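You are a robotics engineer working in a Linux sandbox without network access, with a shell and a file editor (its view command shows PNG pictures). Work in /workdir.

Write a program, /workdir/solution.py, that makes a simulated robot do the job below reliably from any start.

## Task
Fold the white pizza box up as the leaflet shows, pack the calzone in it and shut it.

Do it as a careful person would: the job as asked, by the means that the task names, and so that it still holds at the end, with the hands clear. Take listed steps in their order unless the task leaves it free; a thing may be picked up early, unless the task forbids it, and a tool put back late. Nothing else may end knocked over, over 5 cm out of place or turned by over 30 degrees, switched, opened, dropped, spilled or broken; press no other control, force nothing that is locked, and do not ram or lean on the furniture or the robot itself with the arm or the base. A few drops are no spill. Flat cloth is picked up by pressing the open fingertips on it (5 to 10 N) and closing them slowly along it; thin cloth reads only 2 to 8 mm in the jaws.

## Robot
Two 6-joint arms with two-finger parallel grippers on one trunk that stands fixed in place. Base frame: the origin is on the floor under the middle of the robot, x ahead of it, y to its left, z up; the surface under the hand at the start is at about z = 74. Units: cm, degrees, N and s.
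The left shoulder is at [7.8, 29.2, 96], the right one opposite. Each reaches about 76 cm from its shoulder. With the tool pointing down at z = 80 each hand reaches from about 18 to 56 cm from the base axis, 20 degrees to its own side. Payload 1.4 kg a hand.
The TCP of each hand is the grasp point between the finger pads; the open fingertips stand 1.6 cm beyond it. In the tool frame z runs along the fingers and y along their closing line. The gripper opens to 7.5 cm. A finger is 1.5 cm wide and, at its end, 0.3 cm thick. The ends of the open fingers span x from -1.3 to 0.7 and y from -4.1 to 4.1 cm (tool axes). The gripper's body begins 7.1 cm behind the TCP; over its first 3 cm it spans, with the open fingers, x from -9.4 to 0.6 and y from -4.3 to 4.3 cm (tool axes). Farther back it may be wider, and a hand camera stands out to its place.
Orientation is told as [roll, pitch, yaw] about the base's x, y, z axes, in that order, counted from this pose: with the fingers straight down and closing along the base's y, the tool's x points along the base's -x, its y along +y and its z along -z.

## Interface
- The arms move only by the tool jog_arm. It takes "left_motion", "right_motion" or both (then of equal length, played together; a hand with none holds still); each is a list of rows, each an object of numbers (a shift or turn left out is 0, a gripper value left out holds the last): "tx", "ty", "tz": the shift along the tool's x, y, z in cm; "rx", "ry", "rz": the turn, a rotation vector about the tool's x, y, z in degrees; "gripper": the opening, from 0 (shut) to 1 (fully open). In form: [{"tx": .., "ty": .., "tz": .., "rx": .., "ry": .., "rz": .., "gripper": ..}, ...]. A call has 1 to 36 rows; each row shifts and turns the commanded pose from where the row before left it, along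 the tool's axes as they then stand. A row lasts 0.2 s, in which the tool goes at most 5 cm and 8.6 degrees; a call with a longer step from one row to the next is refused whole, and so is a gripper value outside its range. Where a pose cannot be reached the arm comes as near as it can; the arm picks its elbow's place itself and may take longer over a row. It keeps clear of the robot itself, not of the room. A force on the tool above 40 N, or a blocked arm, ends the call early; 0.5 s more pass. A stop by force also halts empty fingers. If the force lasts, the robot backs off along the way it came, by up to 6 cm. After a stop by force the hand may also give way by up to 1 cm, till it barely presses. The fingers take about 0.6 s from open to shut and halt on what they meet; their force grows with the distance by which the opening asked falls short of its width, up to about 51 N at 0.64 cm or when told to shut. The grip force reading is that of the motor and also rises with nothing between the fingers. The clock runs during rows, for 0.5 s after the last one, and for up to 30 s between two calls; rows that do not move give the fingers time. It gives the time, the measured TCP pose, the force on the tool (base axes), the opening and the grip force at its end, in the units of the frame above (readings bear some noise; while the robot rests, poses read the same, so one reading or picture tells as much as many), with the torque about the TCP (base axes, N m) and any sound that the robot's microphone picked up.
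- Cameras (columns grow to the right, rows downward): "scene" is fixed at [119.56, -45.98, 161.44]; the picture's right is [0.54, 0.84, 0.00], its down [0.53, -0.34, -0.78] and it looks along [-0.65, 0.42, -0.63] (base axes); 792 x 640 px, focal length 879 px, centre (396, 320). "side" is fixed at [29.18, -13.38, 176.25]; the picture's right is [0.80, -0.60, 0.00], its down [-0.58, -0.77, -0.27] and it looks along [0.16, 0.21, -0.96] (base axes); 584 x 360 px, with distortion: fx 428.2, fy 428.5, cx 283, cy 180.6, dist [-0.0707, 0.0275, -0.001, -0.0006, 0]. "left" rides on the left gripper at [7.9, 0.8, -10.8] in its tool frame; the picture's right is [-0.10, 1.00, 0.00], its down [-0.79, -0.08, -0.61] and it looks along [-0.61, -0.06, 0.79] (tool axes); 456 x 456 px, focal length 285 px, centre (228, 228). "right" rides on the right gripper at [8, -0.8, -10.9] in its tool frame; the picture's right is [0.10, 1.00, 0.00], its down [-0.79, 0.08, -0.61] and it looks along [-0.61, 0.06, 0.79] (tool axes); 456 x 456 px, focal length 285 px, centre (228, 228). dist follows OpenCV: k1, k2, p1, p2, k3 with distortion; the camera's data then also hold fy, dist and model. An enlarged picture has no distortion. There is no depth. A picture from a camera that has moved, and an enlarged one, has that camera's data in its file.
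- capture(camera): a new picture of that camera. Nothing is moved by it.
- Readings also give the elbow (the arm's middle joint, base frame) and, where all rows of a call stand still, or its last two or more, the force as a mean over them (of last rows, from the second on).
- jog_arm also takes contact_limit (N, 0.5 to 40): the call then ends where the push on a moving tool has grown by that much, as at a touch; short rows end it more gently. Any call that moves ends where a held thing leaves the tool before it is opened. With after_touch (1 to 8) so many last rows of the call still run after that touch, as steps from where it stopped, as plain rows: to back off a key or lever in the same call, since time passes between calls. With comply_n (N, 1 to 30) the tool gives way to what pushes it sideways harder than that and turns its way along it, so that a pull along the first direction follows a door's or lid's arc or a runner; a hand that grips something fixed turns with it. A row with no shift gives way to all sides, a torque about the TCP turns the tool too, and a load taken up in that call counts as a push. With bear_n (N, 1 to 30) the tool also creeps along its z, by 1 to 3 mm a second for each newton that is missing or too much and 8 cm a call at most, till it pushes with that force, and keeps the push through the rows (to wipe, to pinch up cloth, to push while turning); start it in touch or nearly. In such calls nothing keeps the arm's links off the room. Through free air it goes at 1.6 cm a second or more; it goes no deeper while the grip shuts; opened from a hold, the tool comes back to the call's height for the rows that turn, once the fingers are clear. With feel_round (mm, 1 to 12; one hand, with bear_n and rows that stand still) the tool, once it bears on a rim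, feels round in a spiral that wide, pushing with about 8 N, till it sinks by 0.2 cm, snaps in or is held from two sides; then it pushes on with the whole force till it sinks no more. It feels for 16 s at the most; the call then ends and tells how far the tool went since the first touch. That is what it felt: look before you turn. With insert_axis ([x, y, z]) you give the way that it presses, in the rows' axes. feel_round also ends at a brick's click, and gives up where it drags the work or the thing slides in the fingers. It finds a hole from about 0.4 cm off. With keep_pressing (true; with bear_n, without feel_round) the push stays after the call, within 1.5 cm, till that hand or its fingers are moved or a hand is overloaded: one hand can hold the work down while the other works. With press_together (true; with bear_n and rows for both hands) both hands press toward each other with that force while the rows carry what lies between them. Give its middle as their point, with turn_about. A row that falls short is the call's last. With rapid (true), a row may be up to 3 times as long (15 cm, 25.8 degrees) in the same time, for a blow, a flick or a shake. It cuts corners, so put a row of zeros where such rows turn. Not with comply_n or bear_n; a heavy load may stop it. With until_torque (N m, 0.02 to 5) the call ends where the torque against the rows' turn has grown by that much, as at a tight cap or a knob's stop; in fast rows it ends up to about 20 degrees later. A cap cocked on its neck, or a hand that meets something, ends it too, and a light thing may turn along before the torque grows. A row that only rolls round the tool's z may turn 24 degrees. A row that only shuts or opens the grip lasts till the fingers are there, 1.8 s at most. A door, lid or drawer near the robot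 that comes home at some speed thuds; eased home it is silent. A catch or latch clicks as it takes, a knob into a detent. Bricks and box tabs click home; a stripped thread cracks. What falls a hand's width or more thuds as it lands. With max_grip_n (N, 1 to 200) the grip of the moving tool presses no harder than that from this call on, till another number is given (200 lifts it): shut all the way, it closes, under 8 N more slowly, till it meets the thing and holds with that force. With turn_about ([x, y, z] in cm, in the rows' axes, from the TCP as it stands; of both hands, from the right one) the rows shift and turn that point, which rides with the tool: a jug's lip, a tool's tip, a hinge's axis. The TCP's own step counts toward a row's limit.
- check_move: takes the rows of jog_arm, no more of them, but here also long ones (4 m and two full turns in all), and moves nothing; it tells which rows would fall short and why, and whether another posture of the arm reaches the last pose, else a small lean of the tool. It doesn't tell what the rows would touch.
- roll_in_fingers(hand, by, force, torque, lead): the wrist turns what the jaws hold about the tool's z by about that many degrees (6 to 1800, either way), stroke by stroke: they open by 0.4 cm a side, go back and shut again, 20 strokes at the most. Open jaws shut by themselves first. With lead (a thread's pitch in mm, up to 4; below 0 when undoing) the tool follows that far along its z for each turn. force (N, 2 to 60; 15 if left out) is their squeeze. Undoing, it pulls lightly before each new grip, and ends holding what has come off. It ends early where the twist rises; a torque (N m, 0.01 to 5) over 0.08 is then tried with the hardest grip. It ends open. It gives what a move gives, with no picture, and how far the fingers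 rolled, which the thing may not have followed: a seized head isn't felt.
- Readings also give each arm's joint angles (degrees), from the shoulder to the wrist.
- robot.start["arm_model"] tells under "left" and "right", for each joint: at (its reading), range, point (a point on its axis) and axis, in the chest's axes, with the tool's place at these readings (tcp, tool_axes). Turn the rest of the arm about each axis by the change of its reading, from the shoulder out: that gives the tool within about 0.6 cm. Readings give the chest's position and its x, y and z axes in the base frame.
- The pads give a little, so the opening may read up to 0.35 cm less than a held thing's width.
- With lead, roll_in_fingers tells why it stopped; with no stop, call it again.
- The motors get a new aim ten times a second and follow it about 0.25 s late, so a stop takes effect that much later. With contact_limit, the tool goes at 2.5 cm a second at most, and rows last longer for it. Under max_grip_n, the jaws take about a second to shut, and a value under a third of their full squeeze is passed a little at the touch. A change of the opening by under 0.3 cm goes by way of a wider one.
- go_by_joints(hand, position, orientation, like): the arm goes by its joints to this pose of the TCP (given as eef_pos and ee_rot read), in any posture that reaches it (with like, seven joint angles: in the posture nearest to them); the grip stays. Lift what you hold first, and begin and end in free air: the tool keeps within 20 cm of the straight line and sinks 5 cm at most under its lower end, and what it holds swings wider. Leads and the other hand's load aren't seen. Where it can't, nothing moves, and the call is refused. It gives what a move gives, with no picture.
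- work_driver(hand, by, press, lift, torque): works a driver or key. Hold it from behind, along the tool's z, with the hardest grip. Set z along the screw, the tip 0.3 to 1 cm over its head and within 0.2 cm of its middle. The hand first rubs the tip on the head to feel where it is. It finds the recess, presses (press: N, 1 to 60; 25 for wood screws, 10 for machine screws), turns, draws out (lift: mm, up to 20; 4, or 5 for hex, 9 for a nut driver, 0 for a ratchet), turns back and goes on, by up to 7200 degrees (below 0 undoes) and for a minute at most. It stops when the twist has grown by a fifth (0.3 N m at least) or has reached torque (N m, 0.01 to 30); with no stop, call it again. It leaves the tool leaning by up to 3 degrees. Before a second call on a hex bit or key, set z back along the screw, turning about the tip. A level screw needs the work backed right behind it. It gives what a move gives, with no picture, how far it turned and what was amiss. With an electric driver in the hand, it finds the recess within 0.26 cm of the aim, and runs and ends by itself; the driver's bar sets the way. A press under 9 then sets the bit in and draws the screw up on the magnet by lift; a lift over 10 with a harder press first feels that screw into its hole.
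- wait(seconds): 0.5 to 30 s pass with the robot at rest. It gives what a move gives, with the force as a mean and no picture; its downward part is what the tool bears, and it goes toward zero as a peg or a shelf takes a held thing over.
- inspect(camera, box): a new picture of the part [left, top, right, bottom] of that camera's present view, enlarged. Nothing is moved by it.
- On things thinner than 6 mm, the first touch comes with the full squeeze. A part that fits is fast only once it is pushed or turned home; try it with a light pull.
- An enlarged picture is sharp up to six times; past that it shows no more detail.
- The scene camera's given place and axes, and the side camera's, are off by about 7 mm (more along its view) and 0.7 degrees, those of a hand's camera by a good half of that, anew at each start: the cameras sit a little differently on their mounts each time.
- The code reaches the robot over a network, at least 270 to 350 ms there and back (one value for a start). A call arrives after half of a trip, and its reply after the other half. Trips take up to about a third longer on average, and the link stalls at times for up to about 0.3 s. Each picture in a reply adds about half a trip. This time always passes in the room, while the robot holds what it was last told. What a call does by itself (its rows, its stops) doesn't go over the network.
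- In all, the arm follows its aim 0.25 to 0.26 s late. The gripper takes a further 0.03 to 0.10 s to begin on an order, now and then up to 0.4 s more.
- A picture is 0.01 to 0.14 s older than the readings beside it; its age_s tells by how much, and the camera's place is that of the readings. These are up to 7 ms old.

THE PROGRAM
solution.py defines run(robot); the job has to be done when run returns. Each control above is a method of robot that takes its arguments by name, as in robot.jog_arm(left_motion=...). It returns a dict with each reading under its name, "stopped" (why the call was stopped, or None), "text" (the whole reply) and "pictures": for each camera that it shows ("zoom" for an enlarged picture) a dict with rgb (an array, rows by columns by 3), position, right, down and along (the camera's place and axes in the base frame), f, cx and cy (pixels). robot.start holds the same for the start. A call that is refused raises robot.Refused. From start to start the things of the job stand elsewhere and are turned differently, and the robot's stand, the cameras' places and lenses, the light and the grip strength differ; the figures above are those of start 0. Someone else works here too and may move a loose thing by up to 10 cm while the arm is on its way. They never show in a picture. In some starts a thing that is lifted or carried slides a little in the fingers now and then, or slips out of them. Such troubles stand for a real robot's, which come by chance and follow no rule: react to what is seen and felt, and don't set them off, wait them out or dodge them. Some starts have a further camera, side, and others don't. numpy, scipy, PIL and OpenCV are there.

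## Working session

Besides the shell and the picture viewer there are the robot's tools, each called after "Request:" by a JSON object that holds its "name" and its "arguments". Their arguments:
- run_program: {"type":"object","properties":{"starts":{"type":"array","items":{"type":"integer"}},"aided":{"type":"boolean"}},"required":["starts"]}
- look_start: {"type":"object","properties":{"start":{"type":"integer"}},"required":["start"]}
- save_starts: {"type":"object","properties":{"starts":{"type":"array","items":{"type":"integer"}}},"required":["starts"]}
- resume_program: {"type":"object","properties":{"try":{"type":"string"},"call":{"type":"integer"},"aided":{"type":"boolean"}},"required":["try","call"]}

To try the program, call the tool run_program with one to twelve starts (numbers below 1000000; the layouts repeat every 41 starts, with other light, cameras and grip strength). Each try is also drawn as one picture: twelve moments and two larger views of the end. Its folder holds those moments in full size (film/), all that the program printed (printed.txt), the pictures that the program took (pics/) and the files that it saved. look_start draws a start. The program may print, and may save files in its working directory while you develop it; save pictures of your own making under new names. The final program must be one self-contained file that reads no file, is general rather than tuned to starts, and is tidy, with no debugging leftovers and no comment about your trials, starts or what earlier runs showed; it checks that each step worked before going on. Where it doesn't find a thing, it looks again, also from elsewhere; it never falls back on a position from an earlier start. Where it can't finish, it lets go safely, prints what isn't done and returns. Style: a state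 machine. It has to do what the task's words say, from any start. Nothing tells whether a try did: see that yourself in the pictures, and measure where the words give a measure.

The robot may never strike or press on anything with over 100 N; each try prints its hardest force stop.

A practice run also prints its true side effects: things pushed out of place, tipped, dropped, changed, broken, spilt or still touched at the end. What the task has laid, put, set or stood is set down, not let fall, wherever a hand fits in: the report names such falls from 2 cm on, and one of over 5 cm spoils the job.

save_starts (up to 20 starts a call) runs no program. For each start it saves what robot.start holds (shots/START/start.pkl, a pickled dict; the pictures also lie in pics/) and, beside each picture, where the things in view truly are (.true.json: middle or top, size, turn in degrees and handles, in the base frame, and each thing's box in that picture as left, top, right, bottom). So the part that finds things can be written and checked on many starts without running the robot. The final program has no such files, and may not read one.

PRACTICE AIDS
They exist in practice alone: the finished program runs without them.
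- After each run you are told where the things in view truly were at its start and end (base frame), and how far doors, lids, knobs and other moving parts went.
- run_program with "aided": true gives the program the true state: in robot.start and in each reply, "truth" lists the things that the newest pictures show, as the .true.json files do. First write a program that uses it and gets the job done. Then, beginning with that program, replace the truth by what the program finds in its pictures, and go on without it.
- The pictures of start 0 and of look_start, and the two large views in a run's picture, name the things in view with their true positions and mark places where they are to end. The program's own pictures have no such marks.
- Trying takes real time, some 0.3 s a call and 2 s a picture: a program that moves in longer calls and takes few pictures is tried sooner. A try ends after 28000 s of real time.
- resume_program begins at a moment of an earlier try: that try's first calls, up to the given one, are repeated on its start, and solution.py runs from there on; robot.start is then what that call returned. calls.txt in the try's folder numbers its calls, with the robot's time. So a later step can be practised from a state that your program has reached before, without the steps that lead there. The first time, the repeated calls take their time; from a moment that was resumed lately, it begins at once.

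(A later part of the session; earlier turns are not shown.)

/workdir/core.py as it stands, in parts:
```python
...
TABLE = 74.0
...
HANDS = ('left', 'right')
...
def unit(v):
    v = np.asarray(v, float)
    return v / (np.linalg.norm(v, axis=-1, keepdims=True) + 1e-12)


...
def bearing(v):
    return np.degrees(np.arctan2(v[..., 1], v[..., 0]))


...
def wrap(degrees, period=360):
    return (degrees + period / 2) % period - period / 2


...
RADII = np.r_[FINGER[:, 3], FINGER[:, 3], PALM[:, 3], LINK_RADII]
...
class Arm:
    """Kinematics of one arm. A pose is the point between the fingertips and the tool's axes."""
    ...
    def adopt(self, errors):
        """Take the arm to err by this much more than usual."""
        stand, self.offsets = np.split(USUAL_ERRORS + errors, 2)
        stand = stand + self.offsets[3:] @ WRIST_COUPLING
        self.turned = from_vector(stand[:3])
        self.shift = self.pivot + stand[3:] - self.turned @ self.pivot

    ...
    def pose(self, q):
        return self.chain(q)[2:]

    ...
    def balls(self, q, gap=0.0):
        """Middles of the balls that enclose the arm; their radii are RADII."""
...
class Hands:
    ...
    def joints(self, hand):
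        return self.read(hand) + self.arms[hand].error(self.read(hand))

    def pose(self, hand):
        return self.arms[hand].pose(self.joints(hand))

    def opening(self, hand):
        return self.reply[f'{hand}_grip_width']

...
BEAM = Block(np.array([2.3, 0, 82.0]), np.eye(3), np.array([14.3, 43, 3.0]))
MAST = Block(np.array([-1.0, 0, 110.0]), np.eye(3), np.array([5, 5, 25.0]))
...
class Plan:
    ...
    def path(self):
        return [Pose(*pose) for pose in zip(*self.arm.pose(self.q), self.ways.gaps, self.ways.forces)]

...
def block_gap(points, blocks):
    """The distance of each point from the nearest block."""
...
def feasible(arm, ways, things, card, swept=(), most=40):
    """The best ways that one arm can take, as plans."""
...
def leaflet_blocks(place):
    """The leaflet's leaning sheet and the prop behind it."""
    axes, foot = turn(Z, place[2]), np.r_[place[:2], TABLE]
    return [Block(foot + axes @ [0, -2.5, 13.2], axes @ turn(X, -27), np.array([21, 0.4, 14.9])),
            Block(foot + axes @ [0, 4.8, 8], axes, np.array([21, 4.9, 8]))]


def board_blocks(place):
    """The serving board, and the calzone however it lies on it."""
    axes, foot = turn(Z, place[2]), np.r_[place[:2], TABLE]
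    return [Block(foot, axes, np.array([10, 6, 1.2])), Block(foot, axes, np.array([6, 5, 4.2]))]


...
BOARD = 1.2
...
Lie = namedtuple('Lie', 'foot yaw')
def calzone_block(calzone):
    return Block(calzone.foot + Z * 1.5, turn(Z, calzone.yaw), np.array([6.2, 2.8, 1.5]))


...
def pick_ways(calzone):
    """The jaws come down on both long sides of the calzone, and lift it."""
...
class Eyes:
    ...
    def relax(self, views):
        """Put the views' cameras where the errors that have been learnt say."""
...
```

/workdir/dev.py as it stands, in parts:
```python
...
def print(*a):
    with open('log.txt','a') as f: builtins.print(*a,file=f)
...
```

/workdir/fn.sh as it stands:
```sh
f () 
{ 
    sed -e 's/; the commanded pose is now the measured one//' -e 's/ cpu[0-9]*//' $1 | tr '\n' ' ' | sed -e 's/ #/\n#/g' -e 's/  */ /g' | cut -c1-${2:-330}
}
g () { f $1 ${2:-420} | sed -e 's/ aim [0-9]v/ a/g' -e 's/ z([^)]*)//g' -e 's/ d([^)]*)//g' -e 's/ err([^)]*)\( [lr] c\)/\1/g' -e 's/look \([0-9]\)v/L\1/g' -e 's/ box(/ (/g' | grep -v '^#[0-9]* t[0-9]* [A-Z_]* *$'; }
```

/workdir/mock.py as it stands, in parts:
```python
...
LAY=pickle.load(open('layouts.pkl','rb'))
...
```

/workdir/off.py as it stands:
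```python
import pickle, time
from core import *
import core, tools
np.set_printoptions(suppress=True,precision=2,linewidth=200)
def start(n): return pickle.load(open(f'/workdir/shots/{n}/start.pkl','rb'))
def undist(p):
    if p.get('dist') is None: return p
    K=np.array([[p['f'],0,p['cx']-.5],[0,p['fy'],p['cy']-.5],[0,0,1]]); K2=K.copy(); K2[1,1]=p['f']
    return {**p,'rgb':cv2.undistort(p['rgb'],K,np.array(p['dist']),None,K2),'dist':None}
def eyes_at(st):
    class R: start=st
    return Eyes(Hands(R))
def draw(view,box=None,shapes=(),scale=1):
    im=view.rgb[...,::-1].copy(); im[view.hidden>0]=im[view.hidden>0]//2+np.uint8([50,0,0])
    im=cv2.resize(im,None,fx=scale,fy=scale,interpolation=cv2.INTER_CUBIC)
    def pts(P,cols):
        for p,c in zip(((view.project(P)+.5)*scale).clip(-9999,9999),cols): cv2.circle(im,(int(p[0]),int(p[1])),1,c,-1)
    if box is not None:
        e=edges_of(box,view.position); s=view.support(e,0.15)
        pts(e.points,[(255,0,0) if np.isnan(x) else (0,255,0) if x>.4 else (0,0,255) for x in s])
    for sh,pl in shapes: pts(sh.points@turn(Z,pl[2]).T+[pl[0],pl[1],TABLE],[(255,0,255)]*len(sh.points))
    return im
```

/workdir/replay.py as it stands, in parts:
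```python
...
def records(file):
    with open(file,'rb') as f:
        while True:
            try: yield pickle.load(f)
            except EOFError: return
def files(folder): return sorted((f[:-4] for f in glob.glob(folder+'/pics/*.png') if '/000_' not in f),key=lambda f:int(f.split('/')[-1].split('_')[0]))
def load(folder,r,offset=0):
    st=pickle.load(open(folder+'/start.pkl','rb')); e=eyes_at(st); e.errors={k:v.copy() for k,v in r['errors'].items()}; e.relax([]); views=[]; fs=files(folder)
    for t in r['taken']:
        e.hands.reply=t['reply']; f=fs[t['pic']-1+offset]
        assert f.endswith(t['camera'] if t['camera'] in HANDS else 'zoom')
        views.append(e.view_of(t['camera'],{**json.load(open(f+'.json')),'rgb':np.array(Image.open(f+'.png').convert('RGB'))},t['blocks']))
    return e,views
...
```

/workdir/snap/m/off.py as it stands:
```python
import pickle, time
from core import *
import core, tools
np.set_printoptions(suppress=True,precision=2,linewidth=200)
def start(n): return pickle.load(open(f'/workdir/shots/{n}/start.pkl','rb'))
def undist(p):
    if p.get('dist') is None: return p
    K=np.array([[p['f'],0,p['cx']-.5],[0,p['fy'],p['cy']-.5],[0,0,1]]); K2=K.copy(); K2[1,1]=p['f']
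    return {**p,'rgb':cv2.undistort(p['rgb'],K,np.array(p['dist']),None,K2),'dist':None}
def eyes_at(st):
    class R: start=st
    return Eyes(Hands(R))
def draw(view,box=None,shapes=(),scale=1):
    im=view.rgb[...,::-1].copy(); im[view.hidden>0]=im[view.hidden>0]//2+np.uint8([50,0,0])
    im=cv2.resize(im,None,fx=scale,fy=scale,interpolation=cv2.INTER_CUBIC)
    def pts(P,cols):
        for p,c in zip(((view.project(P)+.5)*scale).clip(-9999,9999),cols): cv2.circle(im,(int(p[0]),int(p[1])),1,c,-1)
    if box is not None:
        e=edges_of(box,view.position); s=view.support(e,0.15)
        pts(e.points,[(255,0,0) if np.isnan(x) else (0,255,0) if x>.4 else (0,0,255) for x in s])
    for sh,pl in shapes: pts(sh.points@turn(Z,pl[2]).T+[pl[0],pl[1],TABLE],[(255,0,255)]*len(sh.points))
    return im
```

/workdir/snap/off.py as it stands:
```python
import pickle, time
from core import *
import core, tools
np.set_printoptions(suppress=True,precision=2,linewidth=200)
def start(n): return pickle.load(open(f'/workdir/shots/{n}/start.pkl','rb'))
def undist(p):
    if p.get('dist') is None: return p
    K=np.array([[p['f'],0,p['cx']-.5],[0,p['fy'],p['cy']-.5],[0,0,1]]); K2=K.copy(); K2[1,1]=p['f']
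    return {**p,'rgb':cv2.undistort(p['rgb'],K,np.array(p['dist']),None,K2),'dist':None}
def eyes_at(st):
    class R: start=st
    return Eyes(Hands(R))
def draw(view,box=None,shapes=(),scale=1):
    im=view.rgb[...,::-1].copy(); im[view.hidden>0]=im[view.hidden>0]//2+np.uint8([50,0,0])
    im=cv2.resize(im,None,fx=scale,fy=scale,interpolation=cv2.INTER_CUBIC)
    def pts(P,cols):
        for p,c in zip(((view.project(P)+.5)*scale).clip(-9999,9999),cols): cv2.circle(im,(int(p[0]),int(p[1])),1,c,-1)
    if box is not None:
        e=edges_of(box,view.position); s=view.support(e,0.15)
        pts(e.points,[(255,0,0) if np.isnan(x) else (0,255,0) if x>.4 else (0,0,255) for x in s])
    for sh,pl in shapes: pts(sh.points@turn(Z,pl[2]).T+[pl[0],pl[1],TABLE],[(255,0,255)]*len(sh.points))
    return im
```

View /workdir/runs/113_start342/film.png

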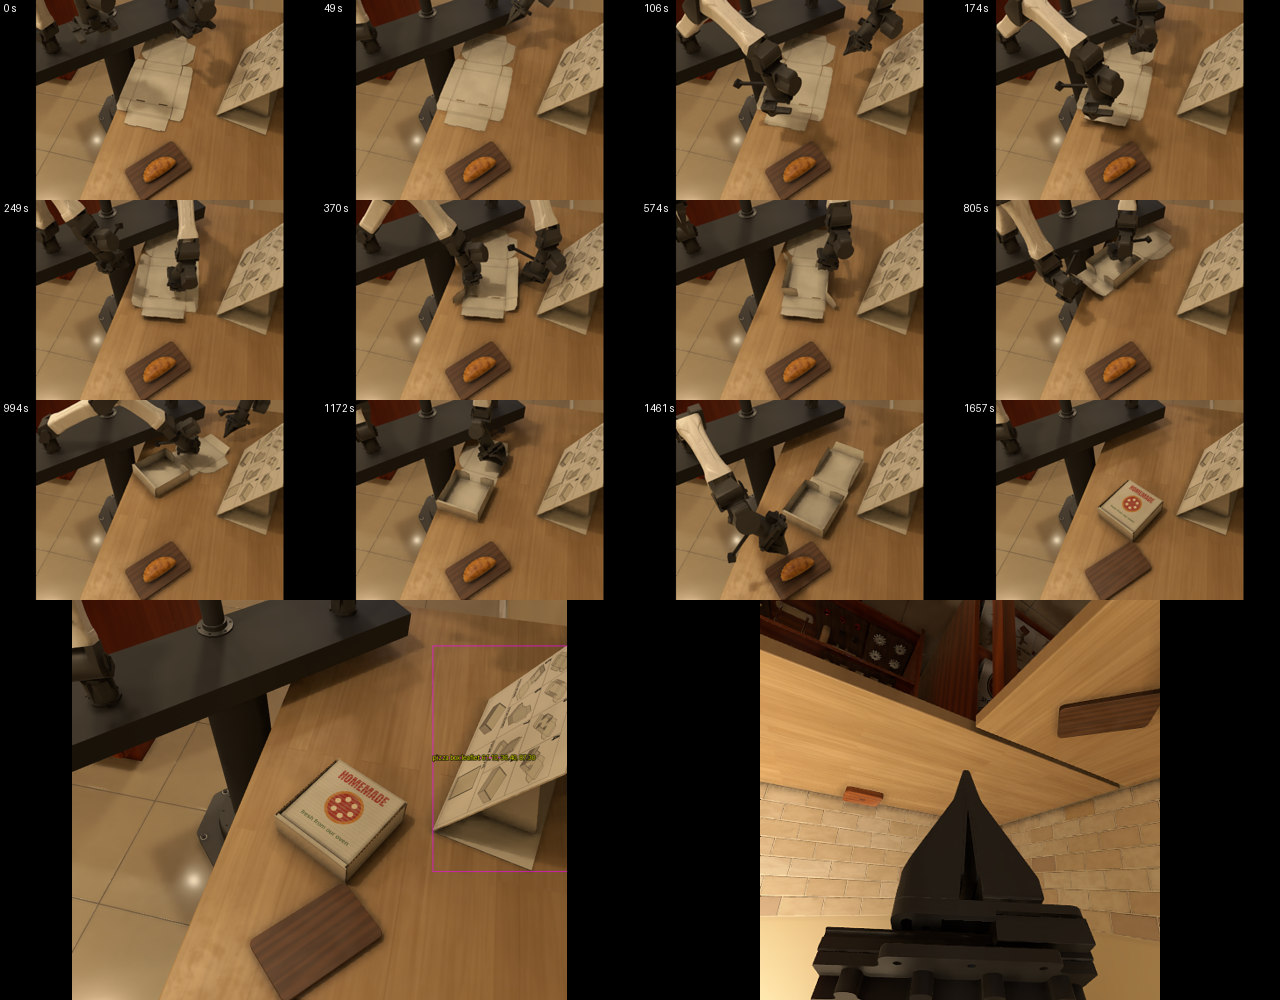

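```bash
cd /workdir && . ./fn.sh; g runs/113_start330/log.txt 600 | grep -E 'PACK|CALIB|SURVEY|CREASE'; g runs/113_start342/log.txt 600 | grep -E 'PACK'; for s in 330 342; do grep -E 'pick_up| pack' runs/113_start$s/trace.txt | cut -c1-200; done; sed -n 36,42p runs/113_start330/calls.txt | cut -c1-300
```

```text
#0 t0 SURVEY calibrate box (37.7 5.3 15.9) leaf [ 60.85 33.05 -52.7 ] board [ 70.15 -14. -46.88] edge None
#8 t7 CALIBRATE !! 38 ['the right forearm leant on something, up to 12 N'] !! 40 ['the right forearm leant on something, up to 6 N'] crease_front box (37.8 5.2 15.8) leaf [ 60.85 33.05 -54.39] board [ 69.25 -13.1 -45. ] edge (45, np.float64(15.8)) gauge [ 0.01 0.07 -0.06] scene (-0.1 -0.1 0.2 0.1 -0.9 0.3) side (0.1 -0.1 -0.3 0.1 0.0 -0.1) left (0.2 0.0 -0.1 -0.3 -0.1 0.6 0.0 0.3 0.0 0.0 0.0 -0.0 0.0 -0.0 -0.0 3.4 0.6 -2.4) right (0.3 -0.0 0.2 -0.1 0.0 0.8 -0.0 0.1 0.1 -0.0 0.0 -0.0 0.0 0.0 0.0 -3.1 -2.9 4.2)
#41 t102 CREASE_FRONT a r c0.2 L4 (37.9 4.8 15.8) iw=15
#52 t129 CREASE_FRONT a r c0.1 L4 (38.0 4.4 15.8) iw=26
#640 t1372 PACK calzone (70.6 -13.8 75.2 -44.1) ([70.5, -13.7, 76.7], -47.0) calzone (70.6 -14.0 75.2 -46.9) ([70.5, -13.7, 76.7], -47.0) calzone (70.6 -14.0 75.2 -46.9) ([70.5, -13.7, 76.7], -47.0) !! 652 ['stopped in row 4 (right hand): the held thing left the tool'] L4 (44.1 -10.2 15.8) 
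#657 t1395 PACK calzone (70.3 -13.5 75.2 -41.7) ([70.2, -13.3, 76.7], -43.0) calzone (70.3 -13.3 75.2 -41.2) ([70.2, -13.3, 76.7], -43.0) calzone (70.3 -13.5 75.2 -42.2) ([70.2, -13.3, 76.7], -43.0) !! 669 ['stopped in row 5 (right hand): the held thing left the tool'] L4 (44.1 -10.2 15.8) 
#674 t1415 PACK calzone (69.3 -13.6 75.2 -39.8) ([69.2, -13.4, 76.7], -41.0) calzone (69.4 -13.6 75.2 -40.8) ([69.2, -13.4, 76.7], -41.0) calzone (69.3 -13.6 75.2 -39.8) ([69.2, -13.4, 76.7], -41.0) !! 686 ['stopped in row 3 (right hand): the held thing left the tool'] L4 (44.1 -10.2 15.7) 
#691 t1435 PACK calzone (69.3 -13.2 75.2 -37.5) ([69.2, -13.0, 76.7], -38.0) calzone (69.4 -13.2 75.2 -38.4) ([69.2, -13.0, 76.7], -38.0) calzone (69.3 -13.2 75.2 -37.5) ([69.2, -13.0, 76.7], -38.0) !! 703 ['stopped in row 4 (right hand): the held thing left the tool'] L4 (43.4 -10.4 13.9) 
#708 t1455 PACK calzone (68.8 -12.9 75.2 -36.1) ([68.8, -12.7, 76.7], -36.0) calzone (68.8 -12.7 75.2 -36.1) ([68.8, -12.7, 76.7], -36.0) calzone (68.8 -12.7 75.2 -36.1) ([68.8, -12.7, 76.7], -36.0) !! 720 ['stopped in row 4 (right hand): the held thing left the tool'] L4 (43.0 -10.5 12.8) 
#725 t1474 PACK calzone (69.1 -12.5 75.2 -39.4) ([68.6, -12.3, 76.7], -36.0) calzone (68.8 -12.6 75.2 -37.0) ([68.6, -12.3, 76.7], -36.0) calzone (68.7 -12.6 75.2 -36.6) ([68.6, -12.3, 76.7], -36.0) !! 737 ['stopped in row 4 (right hand): the held thing left the tool'] L4 (43.0 -10.5 12.7) 
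#742 t1494 PACK calzone (68.2 -12.3 75.2 -32.3) ([68.1, -12.0, 76.7], -33.0) calzone (68.3 -12.1 75.2 -33.7) ([68.1, -12.0, 76.7], -33.0) calzone (68.3 -12.1 75.2 -33.8) ([68.1, -12.0, 76.7], -33.0) L4 (41.6 -10.5 7.9) bw=16
#763 t1522 PACK calzone (43.0 -10.2 74.3 -1.4) ([43.1, -10.1, 75.8], -1.0)
#686 t1434 PACK calzone (70.3 -17.2 75.2 92.8) ([70.5, -17.0, 76.7], 92.0) calzone (70.3 -17.2 75.2 90.9) ([70.5, -17.0, 76.7], 92.0) calzone (70.3 -17.1 75.2 91.9) ([70.5, -17.0, 76.7], 92.0) !! 699 ['stopped in row 5 (right hand): the held thing left the tool'] L4 (52.9 0.8 28.0) 
#704 t1461 PACK calzone (69.6 -17.8 75.2 87.7) ([69.9, -17.4, 76.7], 89.0) calzone (69.8 -17.5 75.2 88.6) ([69.9, -17.4, 76.7], 89.0) calzone (69.8 -17.6 75.2 87.2) ([69.9, -17.4, 76.7], 89.0) !! 716 ['stopped in row 5 (right hand): the held thing left the tool'] L4 (52.9 0.8 27.9) 
#721 t1480 PACK calzone (68.7 -18.2 75.2 73.1) ([69.1, -17.9, 76.7], 74.0) calzone (68.9 -18.0 75.2 73.6) ([69.1, -17.9, 76.7], 74.0) calzone (68.9 -18.0 75.2 73.6) ([69.1, -17.9, 76.7], 74.0) !! 733 ['stopped in row 8 (right hand): the held thing left the tool'] L4 (52.9 0.8 27.9) 
#739 t1501 PACK calzone (66.9 -18.9 75.2 71.7) ([67.1, -18.5, 76.7], 71.0) calzone (66.9 -18.5 75.2 70.8) ([67.1, -18.5, 76.7], 71.0) calzone (66.9 -18.5 75.2 70.8) ([67.1, -18.5, 76.7], 71.0) !! 751 ['stopped in row 5 (right hand): the held thing left the tool'] L4 (52.9 0.8 27.9) 
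#756 t1522 PACK calzone (65.9 -19.4 75.2 57.7) ([66.2, -19.0, 76.7], 56.0) calzone (66.0 -19.1 75.2 56.2) ([66.2, -19.0, 76.7], 56.0) calzone (66.0 -19.1 75.2 56.2) ([66.2, -19.0, 76.7], 56.0) L4 Erbe+4 (52.9 0.8 28.0) 
#775 t1550 PACK calzone (53.7 0.7 74.3 -2.8) ([54.0, 0.7, 75.8], -3.0)
649 pick_up r goal(23.8 -10.6 5.9) lag(0.3 -0.4 0.4) rot(-0 -1 -1) f(0 0 0) w7.50 
650 pick_up r goal(25.1 -11.2 3.3) lag(-0.2 0.2 -0.3) rot(0 0 0) f(0 0 0) w7.50 
651 pick_up r goal(25.1 -11.2 3.3) lag(0.1 0.2 0.8) rot(0 -1 0) f(0 0 -2) w5.44 
652 pick_up r goal(21.8 -9.7 13.4) lag(-2.4 1.3 8.9) rot(0 -1 0) f(0 0 0) w4.39 stopped in row 4 (right hand): the held thing left the tool; the commanded pose is now the measured one
653 pick_up r goal(21.8 -9.7 13.4) lag(-0.1 0.4 1.3) rot(0 -1 0) f(0 0 0) w0.58 
666 pick_up r goal(23.7 -9.9 5.9) lag(-0.0 -0.2 -0.4) rot(0 0 0) f(0 0 0) w7.50 
667 pick_up r goal(24.9 -10.6 3.3) lag(0.0 0.2 0.2) rot(0 0 0) f(0 0 0) w7.50 
668 pick_up r goal(24.9 -10.6 3.3) lag(0.2 0.2 0.9) rot(0 -1 -0) f(0 0 -2) w5.15 
669 pick_up r goal(21.8 -8.7 13.4) lag(-1.7 1.6 7.7) rot(0 -1 -0) f(0 0 0) w4.08 stopped in row 5 (right hand): the held thing left the tool; the commanded pose is now the measured one
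670 pick_up r goal(21.8 -8.7 13.4) lag(-0.1 0.2 1.0) rot(0 -1 -0) f(0 0 0) w0.58 
683 pick_up r goal(22.7 -9.7 5.6) lag(0.6 -0.1 0.7) rot(0 -1 0) f(0 0 0) w7.50 
684 pick_up r goal(23.8 -10.4 2.9) lag(-0.2 -0.0 -0.4) rot(0 0 -0) f(0 0 0) w7.50 
685 pick_up r goal(23.8 -10.4 2.9) lag(0.1 -0.0 0.7) rot(0 -1 -0) f(0 0 -2) w5.46 
686 pick_up r goal(21.0 -8.5 13.1) lag(-2.2 1.7 9.6) rot(0 -1 -0) f(0 0 0) w4.79 stopped in row 3 (right hand): the held thing left the tool; the commanded pose is now the measured one
687 pick_up r goal(21.0 -8.5 13.1) lag(0.1 0.1 1.1) rot(-0 -1 -0) f(0 0 0) w0.00 
700 pick_up r goal(22.9 -9.4 5.6) lag(0.3 -0.2 0.3) rot(-0 -0 -0) f(0 0 0) w7.45 
701 pick_up r goal(24.0 -10.0 2.9) lag(-0.2 -0.2 -0.3) rot(0 0 -1) f(0 0 0) w7.45 
702 pick_up r goal(24.0 -10.0 2.9) lag(0.2 -0.2 0.8) rot(0 -1 -1) f(0 0 -2) w5.44 
703 pick_up r goal(21.0 -8.3 13.1) lag(-1.8 1.4 9.0) rot(0 -2 -1) f(0 0 0) w4.35 stopped in row 4 (right hand): the held thing left the tool; the commanded pose is now the measured one
704 pick_up r goal(21.0 -8.3 13.1) lag(0.1 0.1 1.1) rot(0 -1 -0) f(0 0 0) w0.00 
717 pick_up r goal(23.5 -8.1 5.6) lag(0.2 -0.5 0.3) rot(0 -1 -0) f(0 0 0) w7.50 
718 pick_up r goal(24.6 -8.7 2.9) lag(-0.0 -0.0 -0.2) rot(-0 0 -0) f(0 0 0) w7.50 
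719 pick_up r goal(24.6 -8.7 2.9) lag(0.3 -0.0 0.7) rot(0 -1 -0) f(0 0 -2) w5.46 
720 pick_up r goal(21.6 -7.1 13.1) lag(-2.0 1.4 9.4) rot(0 -1 -0) f(0 0 0) w5.00 stopped in row 4 (right hand): the held thing left the tool; the commanded pose is now the measured one
721 pick_up r goal(21.6 -7.1 13.1) lag(-0.0 0.2 0.8) rot(0 -0 -0) f(0 0 0) w1.10 
734 pick_up r goal(24.0 -7.5 5.9) lag(0.5 -0.1 0.7) rot(-0 -1 1) f(0 0 0) w7.50 
735 pick_up r goal(25.2 -8.0 3.3) lag(-0.1 0.0 -0.3) rot(0 0 0) f(0 0 0) w7.50 
736 pick_up r goal(25.2 -8.0 3.3) lag(0.4 0.0 0.9) rot(0 -1 -1) f(0 0 -2) w5.17 
737 pick_up r goal(22.0 -6.6 13.4) lag(-2.1 1.3 8.9) rot(0 -2 -0) f(0 0 0) w4.10 stopped in row 4 (right hand): the held thing left the tool; the commanded pose is now the measured one
738 pick_up r goal(22.0 -6.6 13.4) lag(-0.0 0.1 0.7) rot(0 -1 -0) f(0 0 0) w0.00 
751 pick_up r goal(23.7 -6.9 5.6) lag(0.4 -0.1 0.5) rot(0 -1 -0) f(0 0 0) w7.50 
752 pick_up r goal(24.9 -7.4 2.9) lag(-0.7 -0.5 -1.7) rot(-0 2 -0) f(0 0 0) w7.50 
753 pick_up r goal(24.9 -7.4 2.9) lag(-0.1 0.2 0.6) rot(0 0 0) f(1 -0 -2) w7.50 
754 pick_up r goal(24.9 -7.4 2.9) lag(-0.1 0.1 0.4) rot(0 0 0) f(-1 -0 -0) w7.50 
755 pick_up r goal(24.9 -7.4 2.9) lag(0.2 0.3 0.8) rot(1 -1 0) f(-1 -0 -2) w5.36 
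756 pick_up r goal(21.7 -6.0 13.1) lag(0.1 0.2 1.2) rot(0 -1 -0) f(0 0 0) w5.36 
758 pack r goal(0.6 0.1 2.0) lag(-0.0 -0.1 -0.3) rot(0 0 -1) f(0 0 0) w5.36 
759 pack r goal(0.6 0.1 11.5) lag(-0.3 -0.2 -0.5) rot(0 1 -1) f(0 0 0) w7.45 
696 pick_up r goal(6.3 -24.2 6.3) lag(0.3 -0.1 0.4) rot(-0 -0 -0) f(0 0 0) w7.50 
697 pick_up r goal(7.6 -23.7 3.6) lag(0.0 0.1 -0.0) rot(0 -0 0) f(0 0 0) w7.50 
698 pick_up r goal(7.6 -23.7 3.6) lag(0.2 0.2 0.9) rot(-0 -1 0) f(0 0 -2) w5.36 
699 pick_up r goal(4.2 -25.0 13.7) lag(-1.9 -1.0 8.1) rot(-1 -2 0) f(0 0 0) w4.24 stopped in row 5 (right hand): the held thing left the tool; the commanded pose is now the measured one
700 pick_up r goal(4.2 -25.0 13.7) lag(-0.1 -0.3 1.2) rot(-0 -1 0) f(0 0 0) w0.88 
713 pick_up r goal(5.6 -24.4 5.9) lag(0.5 -0.2 0.7) rot(-1 -1 -0) f(0 0 0) w7.46 
714 pick_up r goal(6.8 -23.9 3.3) lag(-0.3 0.1 -0.2) rot(0 0 0) f(0 0 0) w7.46 
715 pick_up r goal(6.8 -23.9 3.3) lag(0.1 0.1 0.8) rot(-0 -1 1) f(0 0 -2) w5.48 
716 pick_up r goal(3.5 -25.2 13.4) lag(-2.0 -0.9 7.8) rot(-0 -1 1) f(0 0 0) w4.58 stopped in row 5 (right hand): the held thing left the tool; the commanded pose is now the measured one
717 pick_up r goal(3.5 -25.2 13.4) lag(0.1 -0.2 1.5) rot(-1 -2 -0) f(0 0 0) w1.36 
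730 pick_up r goal(4.7 -24.3 5.6) lag(0.5 0.2 0.7) rot(-1 -1 0) f(0 0 0) w7.48 
731 pick_up r goal(5.9 -23.8 2.9) lag(-0.3 -0.1 -0.4) rot(0 1 -0) f(0 0 0) w7.48 
732 pick_up r goal(5.9 -23.8 2.9) lag(0.1 -0.1 0.7) rot(-0 -1 0) f(0 0 -2) w5.48 
733 pick_up r goal(2.7 -25.2 13.1) lag(-0.5 -0.5 0.7) rot(0 -0 0) f(0 0 0) w3.88 stopped in row 8 (right hand): the held thing left the tool; the commanded pose is now the measured one
734 pick_up r goal(2.7 -25.2 13.1) lag(0.2 0.0 0.7) rot(-0 -1 0) f(0 0 0) w2.06 
748 pick_up r goal(2.8 -23.9 5.2) lag(0.3 -0.1 0.1) rot(-1 -0 -0) f(0 0 0) w7.48 
749 pick_up r goal(3.9 -23.4 2.5) lag(-0.1 -0.0 -0.1) rot(0 -0 -0) f(0 0 0) w7.48 
750 pick_up r goal(3.9 -23.4 2.5) lag(0.3 -0.1 1.0) rot(-0 -2 0) f(0 0 -2) w5.64 
751 pick_up r goal(0.8 -24.8 12.8) lag(-1.8 -1.2 7.8) rot(0 -2 0) f(0 0 0) w4.60 stopped in row 5 (right hand): the held thing left the tool; the commanded pose is now the measured one
752 pick_up r goal(0.8 -24.8 12.8) lag(0.1 -0.1 0.9) rot(-0 -0 0) f(0 0 0) w0.00 
765 pick_up r goal(1.7 -24.0 5.2) lag(-0.1 0.1 -0.7) rot(0 1 0) f(0 0 0) w7.48 
766 pick_up r goal(2.8 -23.5 2.5) lag(0.3 0.1 0.3) rot(-0 -0 0) f(0 0 0) w7.48 
767 pick_up r goal(2.8 -23.5 2.5) lag(0.6 0.1 1.2) rot(-0 -1 0) f(0 0 -2) w5.34 
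768 pick_up r goal(-0.3 -24.8 12.8) lag(0.2 -0.1 1.6) rot(-1 -2 0) f(0 0 0) w5.34 
770 pack r goal(0.5 -0.4 1.6) lag(-0.3 0.0 -0.3) rot(-0 0 0) f(0 0 0) w5.34 
771 pack r goal(0.5 -0.4 11.1) lag(-0.1 -0.1 0.1) rot(0 0 0) f(0 0 0) w7.50 
36 90.7 s jog_arm
37 91.0 s capture
38 94.0 s jog_arm
39 94.4 s capture
40 102.0 s jog_arm
41 102.3 s capture
42 108.1 s jog_arm
```

```bash
cd /workdir && for r in runs/113_* ; do echo $r $(grep -E ' pick_up ' $r/trace.txt | awk '{print $NF}' | head -8 | tr '\n' ' '); done; for r in runs/104_* ; do echo $r $(grep -E ' pick_up ' $r/trace.txt | grep -o ' w[0-9.]*' | head -12 | tr '\n' ' '); done; ls runs/113_start330
```

```text
runs/113_start262 w7.50 w7.50 w5.29 w5.29
runs/113_start329 w7.49 w7.49 w5.36 w5.36
runs/113_start330 w7.50 w7.50 w5.44 one w0.58 w7.50 w7.50 w5.15
runs/113_start333 w7.50 w7.50 w5.28 w5.28
runs/113_start334 w7.50 w7.50 w5.30 w5.30
runs/113_start335 w7.51 w7.51 w5.27 w5.27
runs/113_start339 w7.46 w7.46 w5.30 w5.30
runs/113_start340 w7.51 w7.51 w5.51 w5.51
runs/113_start341 w7.50 w7.50 w5.35 w5.35
runs/113_start342 w7.50 w7.50 w5.36 one w0.88 w7.46 w7.46 w5.48
runs/113_start347 w7.50 w7.50 w5.26 w5.26
runs/113_start349 w7.50 w7.50 w5.41 w5.41
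runs/104_start255 w7.50 w w7.50 w5.28 w5.28
runs/104_start262
runs/104_start287 w7.48 w w7.48 w5.34 w5.34
runs/104_start290 w7.49 w w7.49 w5.29 w5.29
runs/104_start291 w7.44 w w7.44 w5.39 w5.39
runs/104_start295 w7.45 w w7.45 w5.31 w5.31
runs/104_start297 w7.49 w w7.49 w7.49 w5.51 w5.51
runs/104_start302 w7.49 w w7.49 w5.38 w5.38
runs/104_start304 w7.50 w w7.50 w7.50 w7.50 w5.51 w5.51
runs/104_start305 w7.48 w w7.48 w7.48 w5.31 w5.31
runs/104_start307 w7.51 w w7.51 w5.29 w5.29
runs/104_start315 w7.47 w w7.47 w5.25 w5.25
calls.txt
film
film.png
log.txt
pics
printed.txt
solution.py
start.pkl
state.pkl
trace.txt
views.pkl
```

```bash
cd /workdir && cat > t64.py <<'EOF'
from mock import *
for n in range(30):
    lf,bd,ed,bx,cz=LAY[n]; st=start(n); arms={h:Arm(st,h) for h in HANDS}
    for a in arms.values(): a.adopt(np.zeros(12))
    def best(c):
        ps=[p for a in arms.values() for p in feasible(a,pick_ways(c),leaflet_blocks(lf),[],[board_blocks(np.r_[cz[:2],cz[2]])[0],calzone_block(c)],1)]
        if not ps: return 'none'
        p=min(ps,key=lambda p:p.cost); ax=p.path[2].axes
        return f"{p.hand[0]} c{p.cost:4.1f} lean{abs(np.degrees(np.arcsin(ax[2,1]))):3.0f} tilt{abs(np.degrees(np.arcsin(ax[2,0]))):3.0f}"
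    c=Lie(np.r_[cz[:2],TABLE+BOARD],cz[2]); d=c.foot-arms['right'].foot; rel=wrap(cz[2]-bearing(d),180); d[2]=0
    c2=Lie(c.foot-unit(d)*2.5,c.yaw-np.clip(rel,-25,25))
    print(n,np.round(cz,1),f'd{np.linalg.norm(d):.0f} rel{rel:.0f}',best(c),'|',best(c2) if np.linalg.norm(d)>56 else '')
EOF
python3 t64.py
```

```text
0 [ 58.7  -9.1 -80. ] d57 rel78 r c 2.3 lean  6 tilt 40 | r c 0.8 lean  0 tilt 40
1 [ 69.1  -7.4 170. ] d67 rel-30 r c 3.2 lean  6 tilt 50 | r c 1.2 lean  0 tilt 50
2 [ 70.5 -13.7 -47. ] d67 rel-61 r c 6.9 lean 12 tilt 49 | r c 1.8 lean  6 tilt 50
3 [ 53.4 -13.2 169. ] d50 rel-31 r c 0.2 lean  0 tilt 20 | 
4 [  53.8  -17.3 -132. ] d49 rel33 r c 0.2 lean  0 tilt 20 | 
5 [ 66.6 -18.5  19. ] d62 rel8 r c 0.8 lean  0 tilt 40 | r c 0.8 lean  0 tilt 40
6 [ 60.4 -13.2  24. ] d57 rel7 r c 0.4 lean  0 tilt 30 | r c 0.4 lean  0 tilt 30
7 [ 59.2 -16.7  -6. ] d55 rel-20 r c 0.4 lean  0 tilt 30 | 
8 [  60.7  -10.1 -115. ] d58 rel45 r c 1.0 lean  0 tilt 40 | r c 0.4 lean  0 tilt 30
9 [ 60.4 -15.1 172. ] d56 rel-23 r c 0.5 lean  0 tilt 30 | r c 0.4 lean  0 tilt 30
10 [  47.1   -1.3 -128. ] d50 rel17 r c 0.2 lean  0 tilt 20 | 
11 [ 59.5 -19.1  72. ] d55 rel60 r c 1.0 lean  0 tilt 30 | 
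12 [ 60.5  -4.8 -93. ] d60 rel62 r c 2.2 lean  0 tilt 50 | r c 0.8 lean  0 tilt 40
13 [ 61.5  -6.5 107. ] d60 rel84 l c 3.3 lean  6 tilt 50 | r c 1.7 lean  6 tilt 50
14 [ 70.5 -17.   92. ] d66 rel81 r c10.0 lean 18 tilt 47 | r c 2.7 lean  6 tilt 50
15 [  52.7  -19.8 -129. ] d48 rel39 r c 0.2 lean  0 tilt 20 | 
16 [ 54.6 -19.5 132. ] d50 rel-60 r c 0.4 lean  0 tilt 20 | 
17 [ 53.9  -8.3 -40. ] d53 rel-64 r c 0.4 lean  0 tilt 30 | 
18 [ 48.1 -22.5 129. ] d43 rel-61 r c 0.0 lean  0 tilt  0 | 
19 [ 57.7 -17.8  77. ] d53 rel64 r c 0.5 lean  0 tilt 30 | 
20 [ 60.6   8.  164. ] d67 rel-51 l c 0.8 lean  0 tilt 40 | l c 0.8 lean  0 tilt 40
21 [ 66.9 -17.8 153. ] d62 rel-38 r c 1.3 lean  0 tilt 50 | r c 0.8 lean  0 tilt 40
22 [  62.6  -18.  -144. ] d58 rel24 r c 0.8 lean  0 tilt 40 | r c 0.4 lean  0 tilt 30
23 [ 57.7 -12.4 161. ] d55 rel-38 r c 0.4 lean  0 tilt 30 | 
24 [ 67.9 -21.3 134. ] d63 rel-54 r c 2.4 lean  6 tilt 50 | r c 0.8 lean  0 tilt 40
25 [ 62.   -4.8 174. ] d61 rel-30 r c 1.2 lean  0 tilt 50 | r c 0.8 lean  0 tilt 40
26 [ 57.1 -13.2 -12. ] d54 rel-30 r c 0.4 lean  0 tilt 30 | 
27 [53. -9. 26.] d51 rel2 r c 0.2 lean  0 tilt 20 | 
28 [ 67.5   8.9 -39. ] d73 rel-71 l c 1.4 lean  0 tilt 50 | l c 1.2 lean  0 tilt 50
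29 [  62.2  -11.1 -137. ] d59 rel24 r c 0.8 lean  0 tilt 40 | r c 0.4 lean  0 tilt 30
```

```bash
cd /workdir && cat > t65.py <<'EOF'
from replay import *
folder='runs/113_start330'
r=[r for r in records(folder+'/views.pkl') if r['kind']=='calibrate'][0]
st=pickle.load(open(folder+'/start.pkl','rb')); e=eyes_at(st); s0=list(records(folder+'/state.pkl'))[0]; e.errors=s0['errors']; e.relax([])
for t in r['taken'][-4:]:
    e.hands.reply=t['reply']; B={}
    for h in HANDS:
        q=e.hands.joints(h); B[h]=e.arms[h].balls(q,e.hands.opening(h))
    b=B['right']; print(t['pic'],t['camera'],e.hands.joints('right').round(),e.hands.joints('left').round(), 'tip',e.hands.pose('right')[0].round(1))
    for n,bl in (('beam',[BEAM]),('mast',[MAST]),('leaf',leaflet_blocks(s0['leaflet']))):
        g=block_gap(b,bl)-RADII; print('   ',n,g.min().round(1),g.argmin(),b[g.argmin()].round(1))
    d=np.linalg.norm(b[:,None]-B['left'],axis=-1)-RADII[:,None]-RADII; print('    other',d.min().round(1),np.unravel_index(d.argmin(),d.shape))
    d=np.linalg.norm(b[:22,None]-b[-7:],axis=-1)-RADII[:22,None]-RADII[-7:]; print('    own',d.min().round(1),np.unravel_index(d.argmin(),d.shape), 'low',(b[:,2]-RADII).min().round(1))
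print(files(folder)[r['taken'][-2]['pic']-1])
EOF
python3 t65.py; grep -l "leant" runs/1*/log.txt runs/09[45]*/log.txt | while read f; do echo $f $(grep leant $f | cut -c1-90 | tr '\n' ' '); done; cat runs/113_start330/printed.txt | head
```

```text
19 right [ 73. -19. 155.   7. 106. -86.] [-11.  33.  99.  40. 129.  75.] tip [22.5 -6.1 88.7]
    beam 4.8 2 [18.9 -7.6 91.4]
    mast 3.9 19 [ 11.9  -7.7 105.3]
    leaf 46.7 0 [22.  -6.3 89.1]
    other 28.4 (np.int64(0), np.int64(13))
    own 8.0 (np.int64(21), np.int64(6)) low 88.5
20 right [  79.   26.  108.   37.  128. -105.] [-11.  33.  99.  40. 129.  75.] tip [27.1  5.  88.8]
    beam 4.7 13 [15.   8.1 92.1]
    mast 2.4 24 [  9.4  -6.4 117.4]
    leaf 37.0 0 [26.6  5.  89.1]
    other 10.5 (np.int64(19), np.int64(30))
    own 11.8 (np.int64(21), np.int64(0)) low 88.5
21 right [ 71.  48.  53.  64.  97. -83.] [-10.  33.  99.  40. 129.  75.] tip [29.3 16.6 90.8]
    beam 11.1 31 [  6.7 -25.1  99.5]
    mast 5.1 27 [ 12.  -10.3 113.6]
    leaf 30.3 0 [29.  16.6 91.4]
    other 1.1 (np.int64(19), np.int64(28))
    own 11.8 (np.int64(21), np.int64(0)) low 90.8
22 right [ 72.  22. 106.  35. 126.  91.] [-11.  33.  99.  40. 129.  75.] tip [25.2  6.9 86.5]
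    beam 4.4 18 [10.7 10.3 91.6]
    mast 5.3 24 [ 11.8  -8.4 119.1]
    leaf 36.6 0 [25.   6.8 87.1]
    other 11.1 (np.int64(19), np.int64(29))
    own 11.8 (np.int64(21), np.int64(0)) low 86.5
runs/113_start330/pics/053_right
runs/113_start330/log.txt !! 38 ['the right forearm leant on something, up to 12 N'] !! 40 ['the right forearm leant on something, up to 6 N']
```

```bash
cd /workdir && for p in "262 59" "335 358" "335 510" "340 100" "342 467" "349 427" "342 520" "339 77" "349 74"; do set -- $p; echo "== $1 $2"; awk -v n=$2 '$1>=n-3 && $1<=n+1' runs/113_start$1/trace.txt | cut -c1-210; done; . ./fn.sh; g runs/113_start340/log.txt 400 | grep -E 'EARS|BOARD|RECOV'; g runs/113_start262/log.txt 400 | sed -n 3,16p
```

```text
== 262 59
56 break_crease l goal(3.0 -17.6 0.1) lag(0.2 0.0 0.4) rot(1 -0 0) f(0 0 -24) w7.48 
57 break_crease l goal(3.0 -16.6 2.8) lag(0.2 0.6 0.7) rot(0 -0 1) f(0 0 0) w3.96 stopped in row 14 (left hand): the held thing left the tool; the commanded pose is now the measured one
58 break_crease l goal(3.0 -16.6 2.8) lag(0.3 -1.3 2.6) rot(-6 0 0) f(0 0 -24) w0.00 
59 break_crease l goal(3.0 -19.6 8.6) lag(0.1 -2.2 5.7) rot(46 -0 1) f(0 0 0) w7.45 out of reach
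60 recover l goal(2.9 -15.2 10.0) lag(1.7 -2.3 4.3) rot(-6 -0 -1) f(0 0 0) w7.50 
== 335 358
356 square_sides r goal(-8.5 0.0 2.7) lag(-0.0 0.0 -0.2) rot(0 0 0) f(0 0 0) w4.00 
357 square_sides r goal(-8.2 0.0 2.7) lag(-0.7 0.5 -1.2) rot(0 3 0) f(0 0 0) w0.25 
358 square_sides r goal(-8.2 0.0 8.7) lag(-1.0 0.5 4.8) rot(0 4 0) f(0 0 0) w3.04 out of reach
359 recover r goal(-6.8 0.5 10.0) lag(1.2 -0.5 2.0) rot(-1 -1 -0) f(0 0 0) w4.54 
== 335 510
507 break_crease l goal(-9.6 21.5 2.3) lag(-0.5 0.3 -0.3) rot(0 0 -0) f(0 0 0) w7.49 
508 break_crease l goal(-9.6 21.5 0.3) lag(0.3 -0.2 0.1) rot(-0 -1 -0) f(0 0 -18) w7.45 
509 break_crease l goal(-8.7 21.5 2.9) lag(0.2 -0.2 1.3) rot(-0 1 1) f(0 0 -18) w3.71 
510 break_crease l goal(-11.6 21.5 8.8) lag(-1.7 -0.3 5.6) rot(-1 -48 -1) f(0 0 0) w7.47 out of reach
511 recover l goal(-7.8 22.3 10.0) lag(-4.8 1.3 5.6) rot(4 10 1) f(0 0 0) w7.51 
== 340 100
97 break_crease l goal(-10.8 -3.0 2.3) lag(-0.2 0.0 -0.3) rot(0 0 -0) f(0 0 0) w7.48 
98 break_crease l goal(-10.8 -3.0 0.3) lag(0.2 -0.1 0.3) rot(-1 -1 0) f(0 0 -18) w7.48 
99 break_crease l goal(-9.8 -3.0 3.0) lag(-0.7 -0.3 2.7) rot(-0 5 2) f(0 0 -18) w0.00 
100 break_crease l goal(-12.8 -3.0 8.8) lag(-1.8 -0.3 5.9) rot(-1 -47 0) f(0 0 0) w7.45 out of reach
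101 recover l goal(-8.8 -2.3 10.0) lag(-1.3 -1.2 4.1) rot(0 6 1) f(0 0 0) w7.51 
== 342 467
464 break_crease l goal(2.9 33.1 2.3) lag(0.0 -0.1 -0.4) rot(0 1 -0) f(0 0 0) w7.48 
465 break_crease l goal(2.9 33.1 0.3) lag(0.4 0.0 0.3) rot(-1 -1 -0) f(0 0 -18) w7.46 
466 break_crease l goal(2.9 32.1 3.0) lag(0.4 0.9 1.4) rot(4 -0 -1) f(0 0 -18) w3.88 
467 break_crease l goal(2.9 35.1 8.8) lag(0.3 2.8 5.8) rot(-47 -1 1) f(0 0 0) w7.44 out of reach
468 recover l goal(2.2 30.2 10.0) lag(1.1 1.2 3.3) rot(5 1 -1) f(0 0 0) w7.50 
== 349 427
425 square_sides l goal(8.6 0.0 2.7) lag(-0.0 0.1 0.1) rot(-0 0 0) f(0 0 0) w4.00 
426 square_sides l goal(8.1 0.0 2.7) lag(0.5 0.3 -0.2) rot(-0 -3 1) f(0 0 0) w0.35 
427 square_sides l goal(8.1 0.0 8.7) lag(1.0 0.2 5.6) rot(-0 -5 1) f(0 0 0) w2.98 out of reach
428 recover l goal(6.7 -0.2 10.0) lag(-0.8 -0.5 1.2) rot(-1 1 -0) f(0 0 0) w4.46 
== 342 520
518 break_crease l goal(-9.6 24.5 2.2) lag(-0.1 0.1 -0.3) rot(0 0 0) f(0 0 0) w7.44 
519 break_crease l goal(-9.6 24.5 0.2) lag(0.4 0.1 0.1) rot(0 -1 0) f(0 0 -18) w7.40 
520 break_crease l goal(-8.6 24.5 2.9) lag(1.5 0.1 2.7) rot(0 47 -0) f(0 0 0) w6.34 stopped in row 1 (left hand): the force on the tool passed its limit at 40 N (the readings are from after the stop); the comma
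521 recover l goal(-10.3 25.0 10.0) lag(0.2 -0.1 0.4) rot(0 -1 0) f(0 0 0) w7.50 
== 339 77
76 slide l goal(0.1 4.8 3.3) lag(-0.2 0.0 -0.7) rot(0 1 0) f(0 0 0) w0.00 r goal(-4.0 -12.2 3.5) lag(-0.1 -0.6 -0.3) rot(-1 0 0) f(0 0 0) w0.00 
77 slide l goal(0.1 4.8 0.3) lag(0.2 0.1 -0.1) rot(0 -0 0) f(0 0 0) w0.00 r goal(-4.0 -12.2 0.5) lag(0.3 0.0 0.1) rot(0 -1 0) f(0 0 0) w0.00 stopped in row 5 (left hand): the force on the tool passed its limit 
78 recover l goal(-0.1 4.7 10.0) lag(0.1 0.0 0.5) rot(0 -0 0) f(0 0 0) w0.00 
== 349 74
73 slide l goal(3.9 11.9 3.6) lag(-0.0 0.1 -0.1) rot(-0 -0 -0) f(0 0 0) w0.00 r goal(-4.6 -5.1 3.3) lag(-0.3 0.3 -0.7) rot(0 1 -0) f(0 0 0) w0.00 
74 slide l goal(3.9 11.9 0.6) lag(0.1 0.1 -0.0) rot(0 -0 -0) f(0 0 0) w0.00 r goal(-4.6 -5.1 0.3) lag(0.2 -0.1 -0.1) rot(0 -0 -0) f(0 0 0) w0.00 stopped in row 5 (right hand): the force on the tool passed its l
75 recover l goal(4.8 11.5 10.0) lag(0.0 -0.2 0.3) rot(-0 -0 -0) f(0 0 0) w0.00 
#100 t227 RECOVER L6 (37.1 14.7 47.5) ls=8 lfe=0 lbe=0
#222 t472 FOLD_EARS a l c0.7 a r c2.5 L4 (32.4 15.0 55.0) ls=82 lfe=91 lbe=-33
#258 t538 FOLD_EARS a r c0.8 a l c2.2 Trouble while folding the ears in: an ear has jammed
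#288 t586 RECOVER L6 (31.6 12.9 53.9) rs=93 rfe=-34 rbe=4
#296 t592 FOLD_EARS a r c0.7 a l c2.2 Trouble while folding the ears in: an ear has jammed
#324 t641 RECOVER L7 (30.1 10.3 52.3) rs=90 rfe=39 rbe=4
#334 t655 FOLD_EARS Trouble while folding the ears in: the serving board is in the way
#334 t655 MOVE_BOARD board True [61.15 -5.45 86.25] [60.5, -4.8, 76.7] drag [ 63.23 -17.27 86.25] board True [61.15 -5.45 86.25] [60.5, -4.8, 76.7]
#361 t699 MOVE_BOARD board True [ 62.78 -14.57 88.12] [62.5, -13.9, 76.7]
#373 t712 FOLD_EARS aim 21v r c0.8 a l c2.9 Trouble while folding the ears in: an ear has jammed
#398 t756 RECOVER L4 (30.1 9.7 51.9) rs=82 rfe=39 rbe=45
#404 t761 FOLD_EARS a l c1.0 a r c2.7 L4 (30.1 9.6 51.8) rs=80 rfe=97
#438 t826 FOLD_EARS a r c0.8 a l c2.4 L4 (30.0 9.7 51.9) rs=80 rbe=94
#470 t891 FOLD_EARS goal (44.0 -14.3 -4.1) 3s carry a r c0.4 L4 (43.7 -14.1 -3.2) ls=84 a r c0.3 a l c2.5 L4 (43.2 -14.1 -0.6) ls=84 lbe=85
#889 t1744 RETURN_BOARD board True [ 62.78 -14.57 -91.88] [35.7, 0.3, 75.8] drag [61.15 -5.45 86.25] board True [ 62.78 -14.12 -93.75] [35.7, 0.3, 75.8]
#919 t1789 RETURN_BOARD board True [62.5 -7.7 88.12] [35.7, 0.3, 75.8] drag [61.15 -5.45 86.25] board True [ 61.6 -7.7 -90. ] [35.7, 0.3, 75.8]
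#949 t1829 RETURN_BOARD board True [ 62.5 -5.9 -91.88] [35.7, 0.3, 75.8]
#41 t106 CREASE_FRONT a l c0.8 L4 (35.1 16.2 -17.5) iw=0
#52 t136 CREASE_FRONT a l c3.0 !! 57 ['stopped in row 14 (left hand): the held thing left the tool'] !! 59 ["left hand out of reach, approached as far as the arm can: row 1 (row 1: the arm can't take that pose from this posture; short by 0.0 cm and 5.0 degrees)"] Trouble while creasing the inner wall: the left hand was stopped: out of reach
#59 t158 RECOVER L6 (35.9 20.6 -17.2) iw=9
#66 t161 CREASE_FRONT a l c2.0 L4 (35.9 20.6 -17.4) iw=24
#76 t185 RAISE_SIDES a l c1.8 L4 (35.7 20.7 -17.4) ls=8
#86 t210 RAISE_SIDES goal (35.7 26.7 -29.4) 0s slide a l c0.0 L4 (35.7 25.5 -23.4) a l c1.1 L4 (35.8 25.5 -23.2) ls=13
#110 t261 RAISE_SIDES a l c1.0 L4 (36.3 25.3 -22.9) ls=16
#120 t282 RAISE_SIDES a l c2.3 L4 (36.9 25.1 -22.5) ls=20
#130 t304 RAISE_SIDES goal (36.9 27.1 49.5) 7s slide a l c0.0 L6 (35.8 26.8 -7.0) goal (35.8 20.8 57.0) 7s slide a l c0.0 L6 (34.3 20.6 12.7) goal (34.3 20.6 64.7) 4s slide a l c0.0 L6 (32.8 20.7 22.7) Trouble while raising the side walls: the arms do not reach
#228 t454 RECOVER L4 (32.7 20.7 22.7) 
#232 t454 RAISE_SIDES a l c2.5 L4 (32.9 20.8 23.0) rs=3
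#243 t489 RAISE_SIDES goal (36.9 20.8 47.0) 4s slide a l c0.0 L6 (34.2 20.1 30.2) goal (36.2 14.1 42.2) 2s slide a l c0.0 L4 (36.1 15.2 40.5) a l c0.3 a r c2.0 L4 (36.2 15.3 40.5) ls=89 lfe=-17 lbe=-19
#316 t627 RAISE_SIDES a l c0.6 L4 (36.2 15.4 40.6) rs=22
#326 t649 RAISE_SIDES a r c0.5 a l c0.3 L5 (36.2 15.4 40.6) rs=95 rfe=-42 rbe=-42
```

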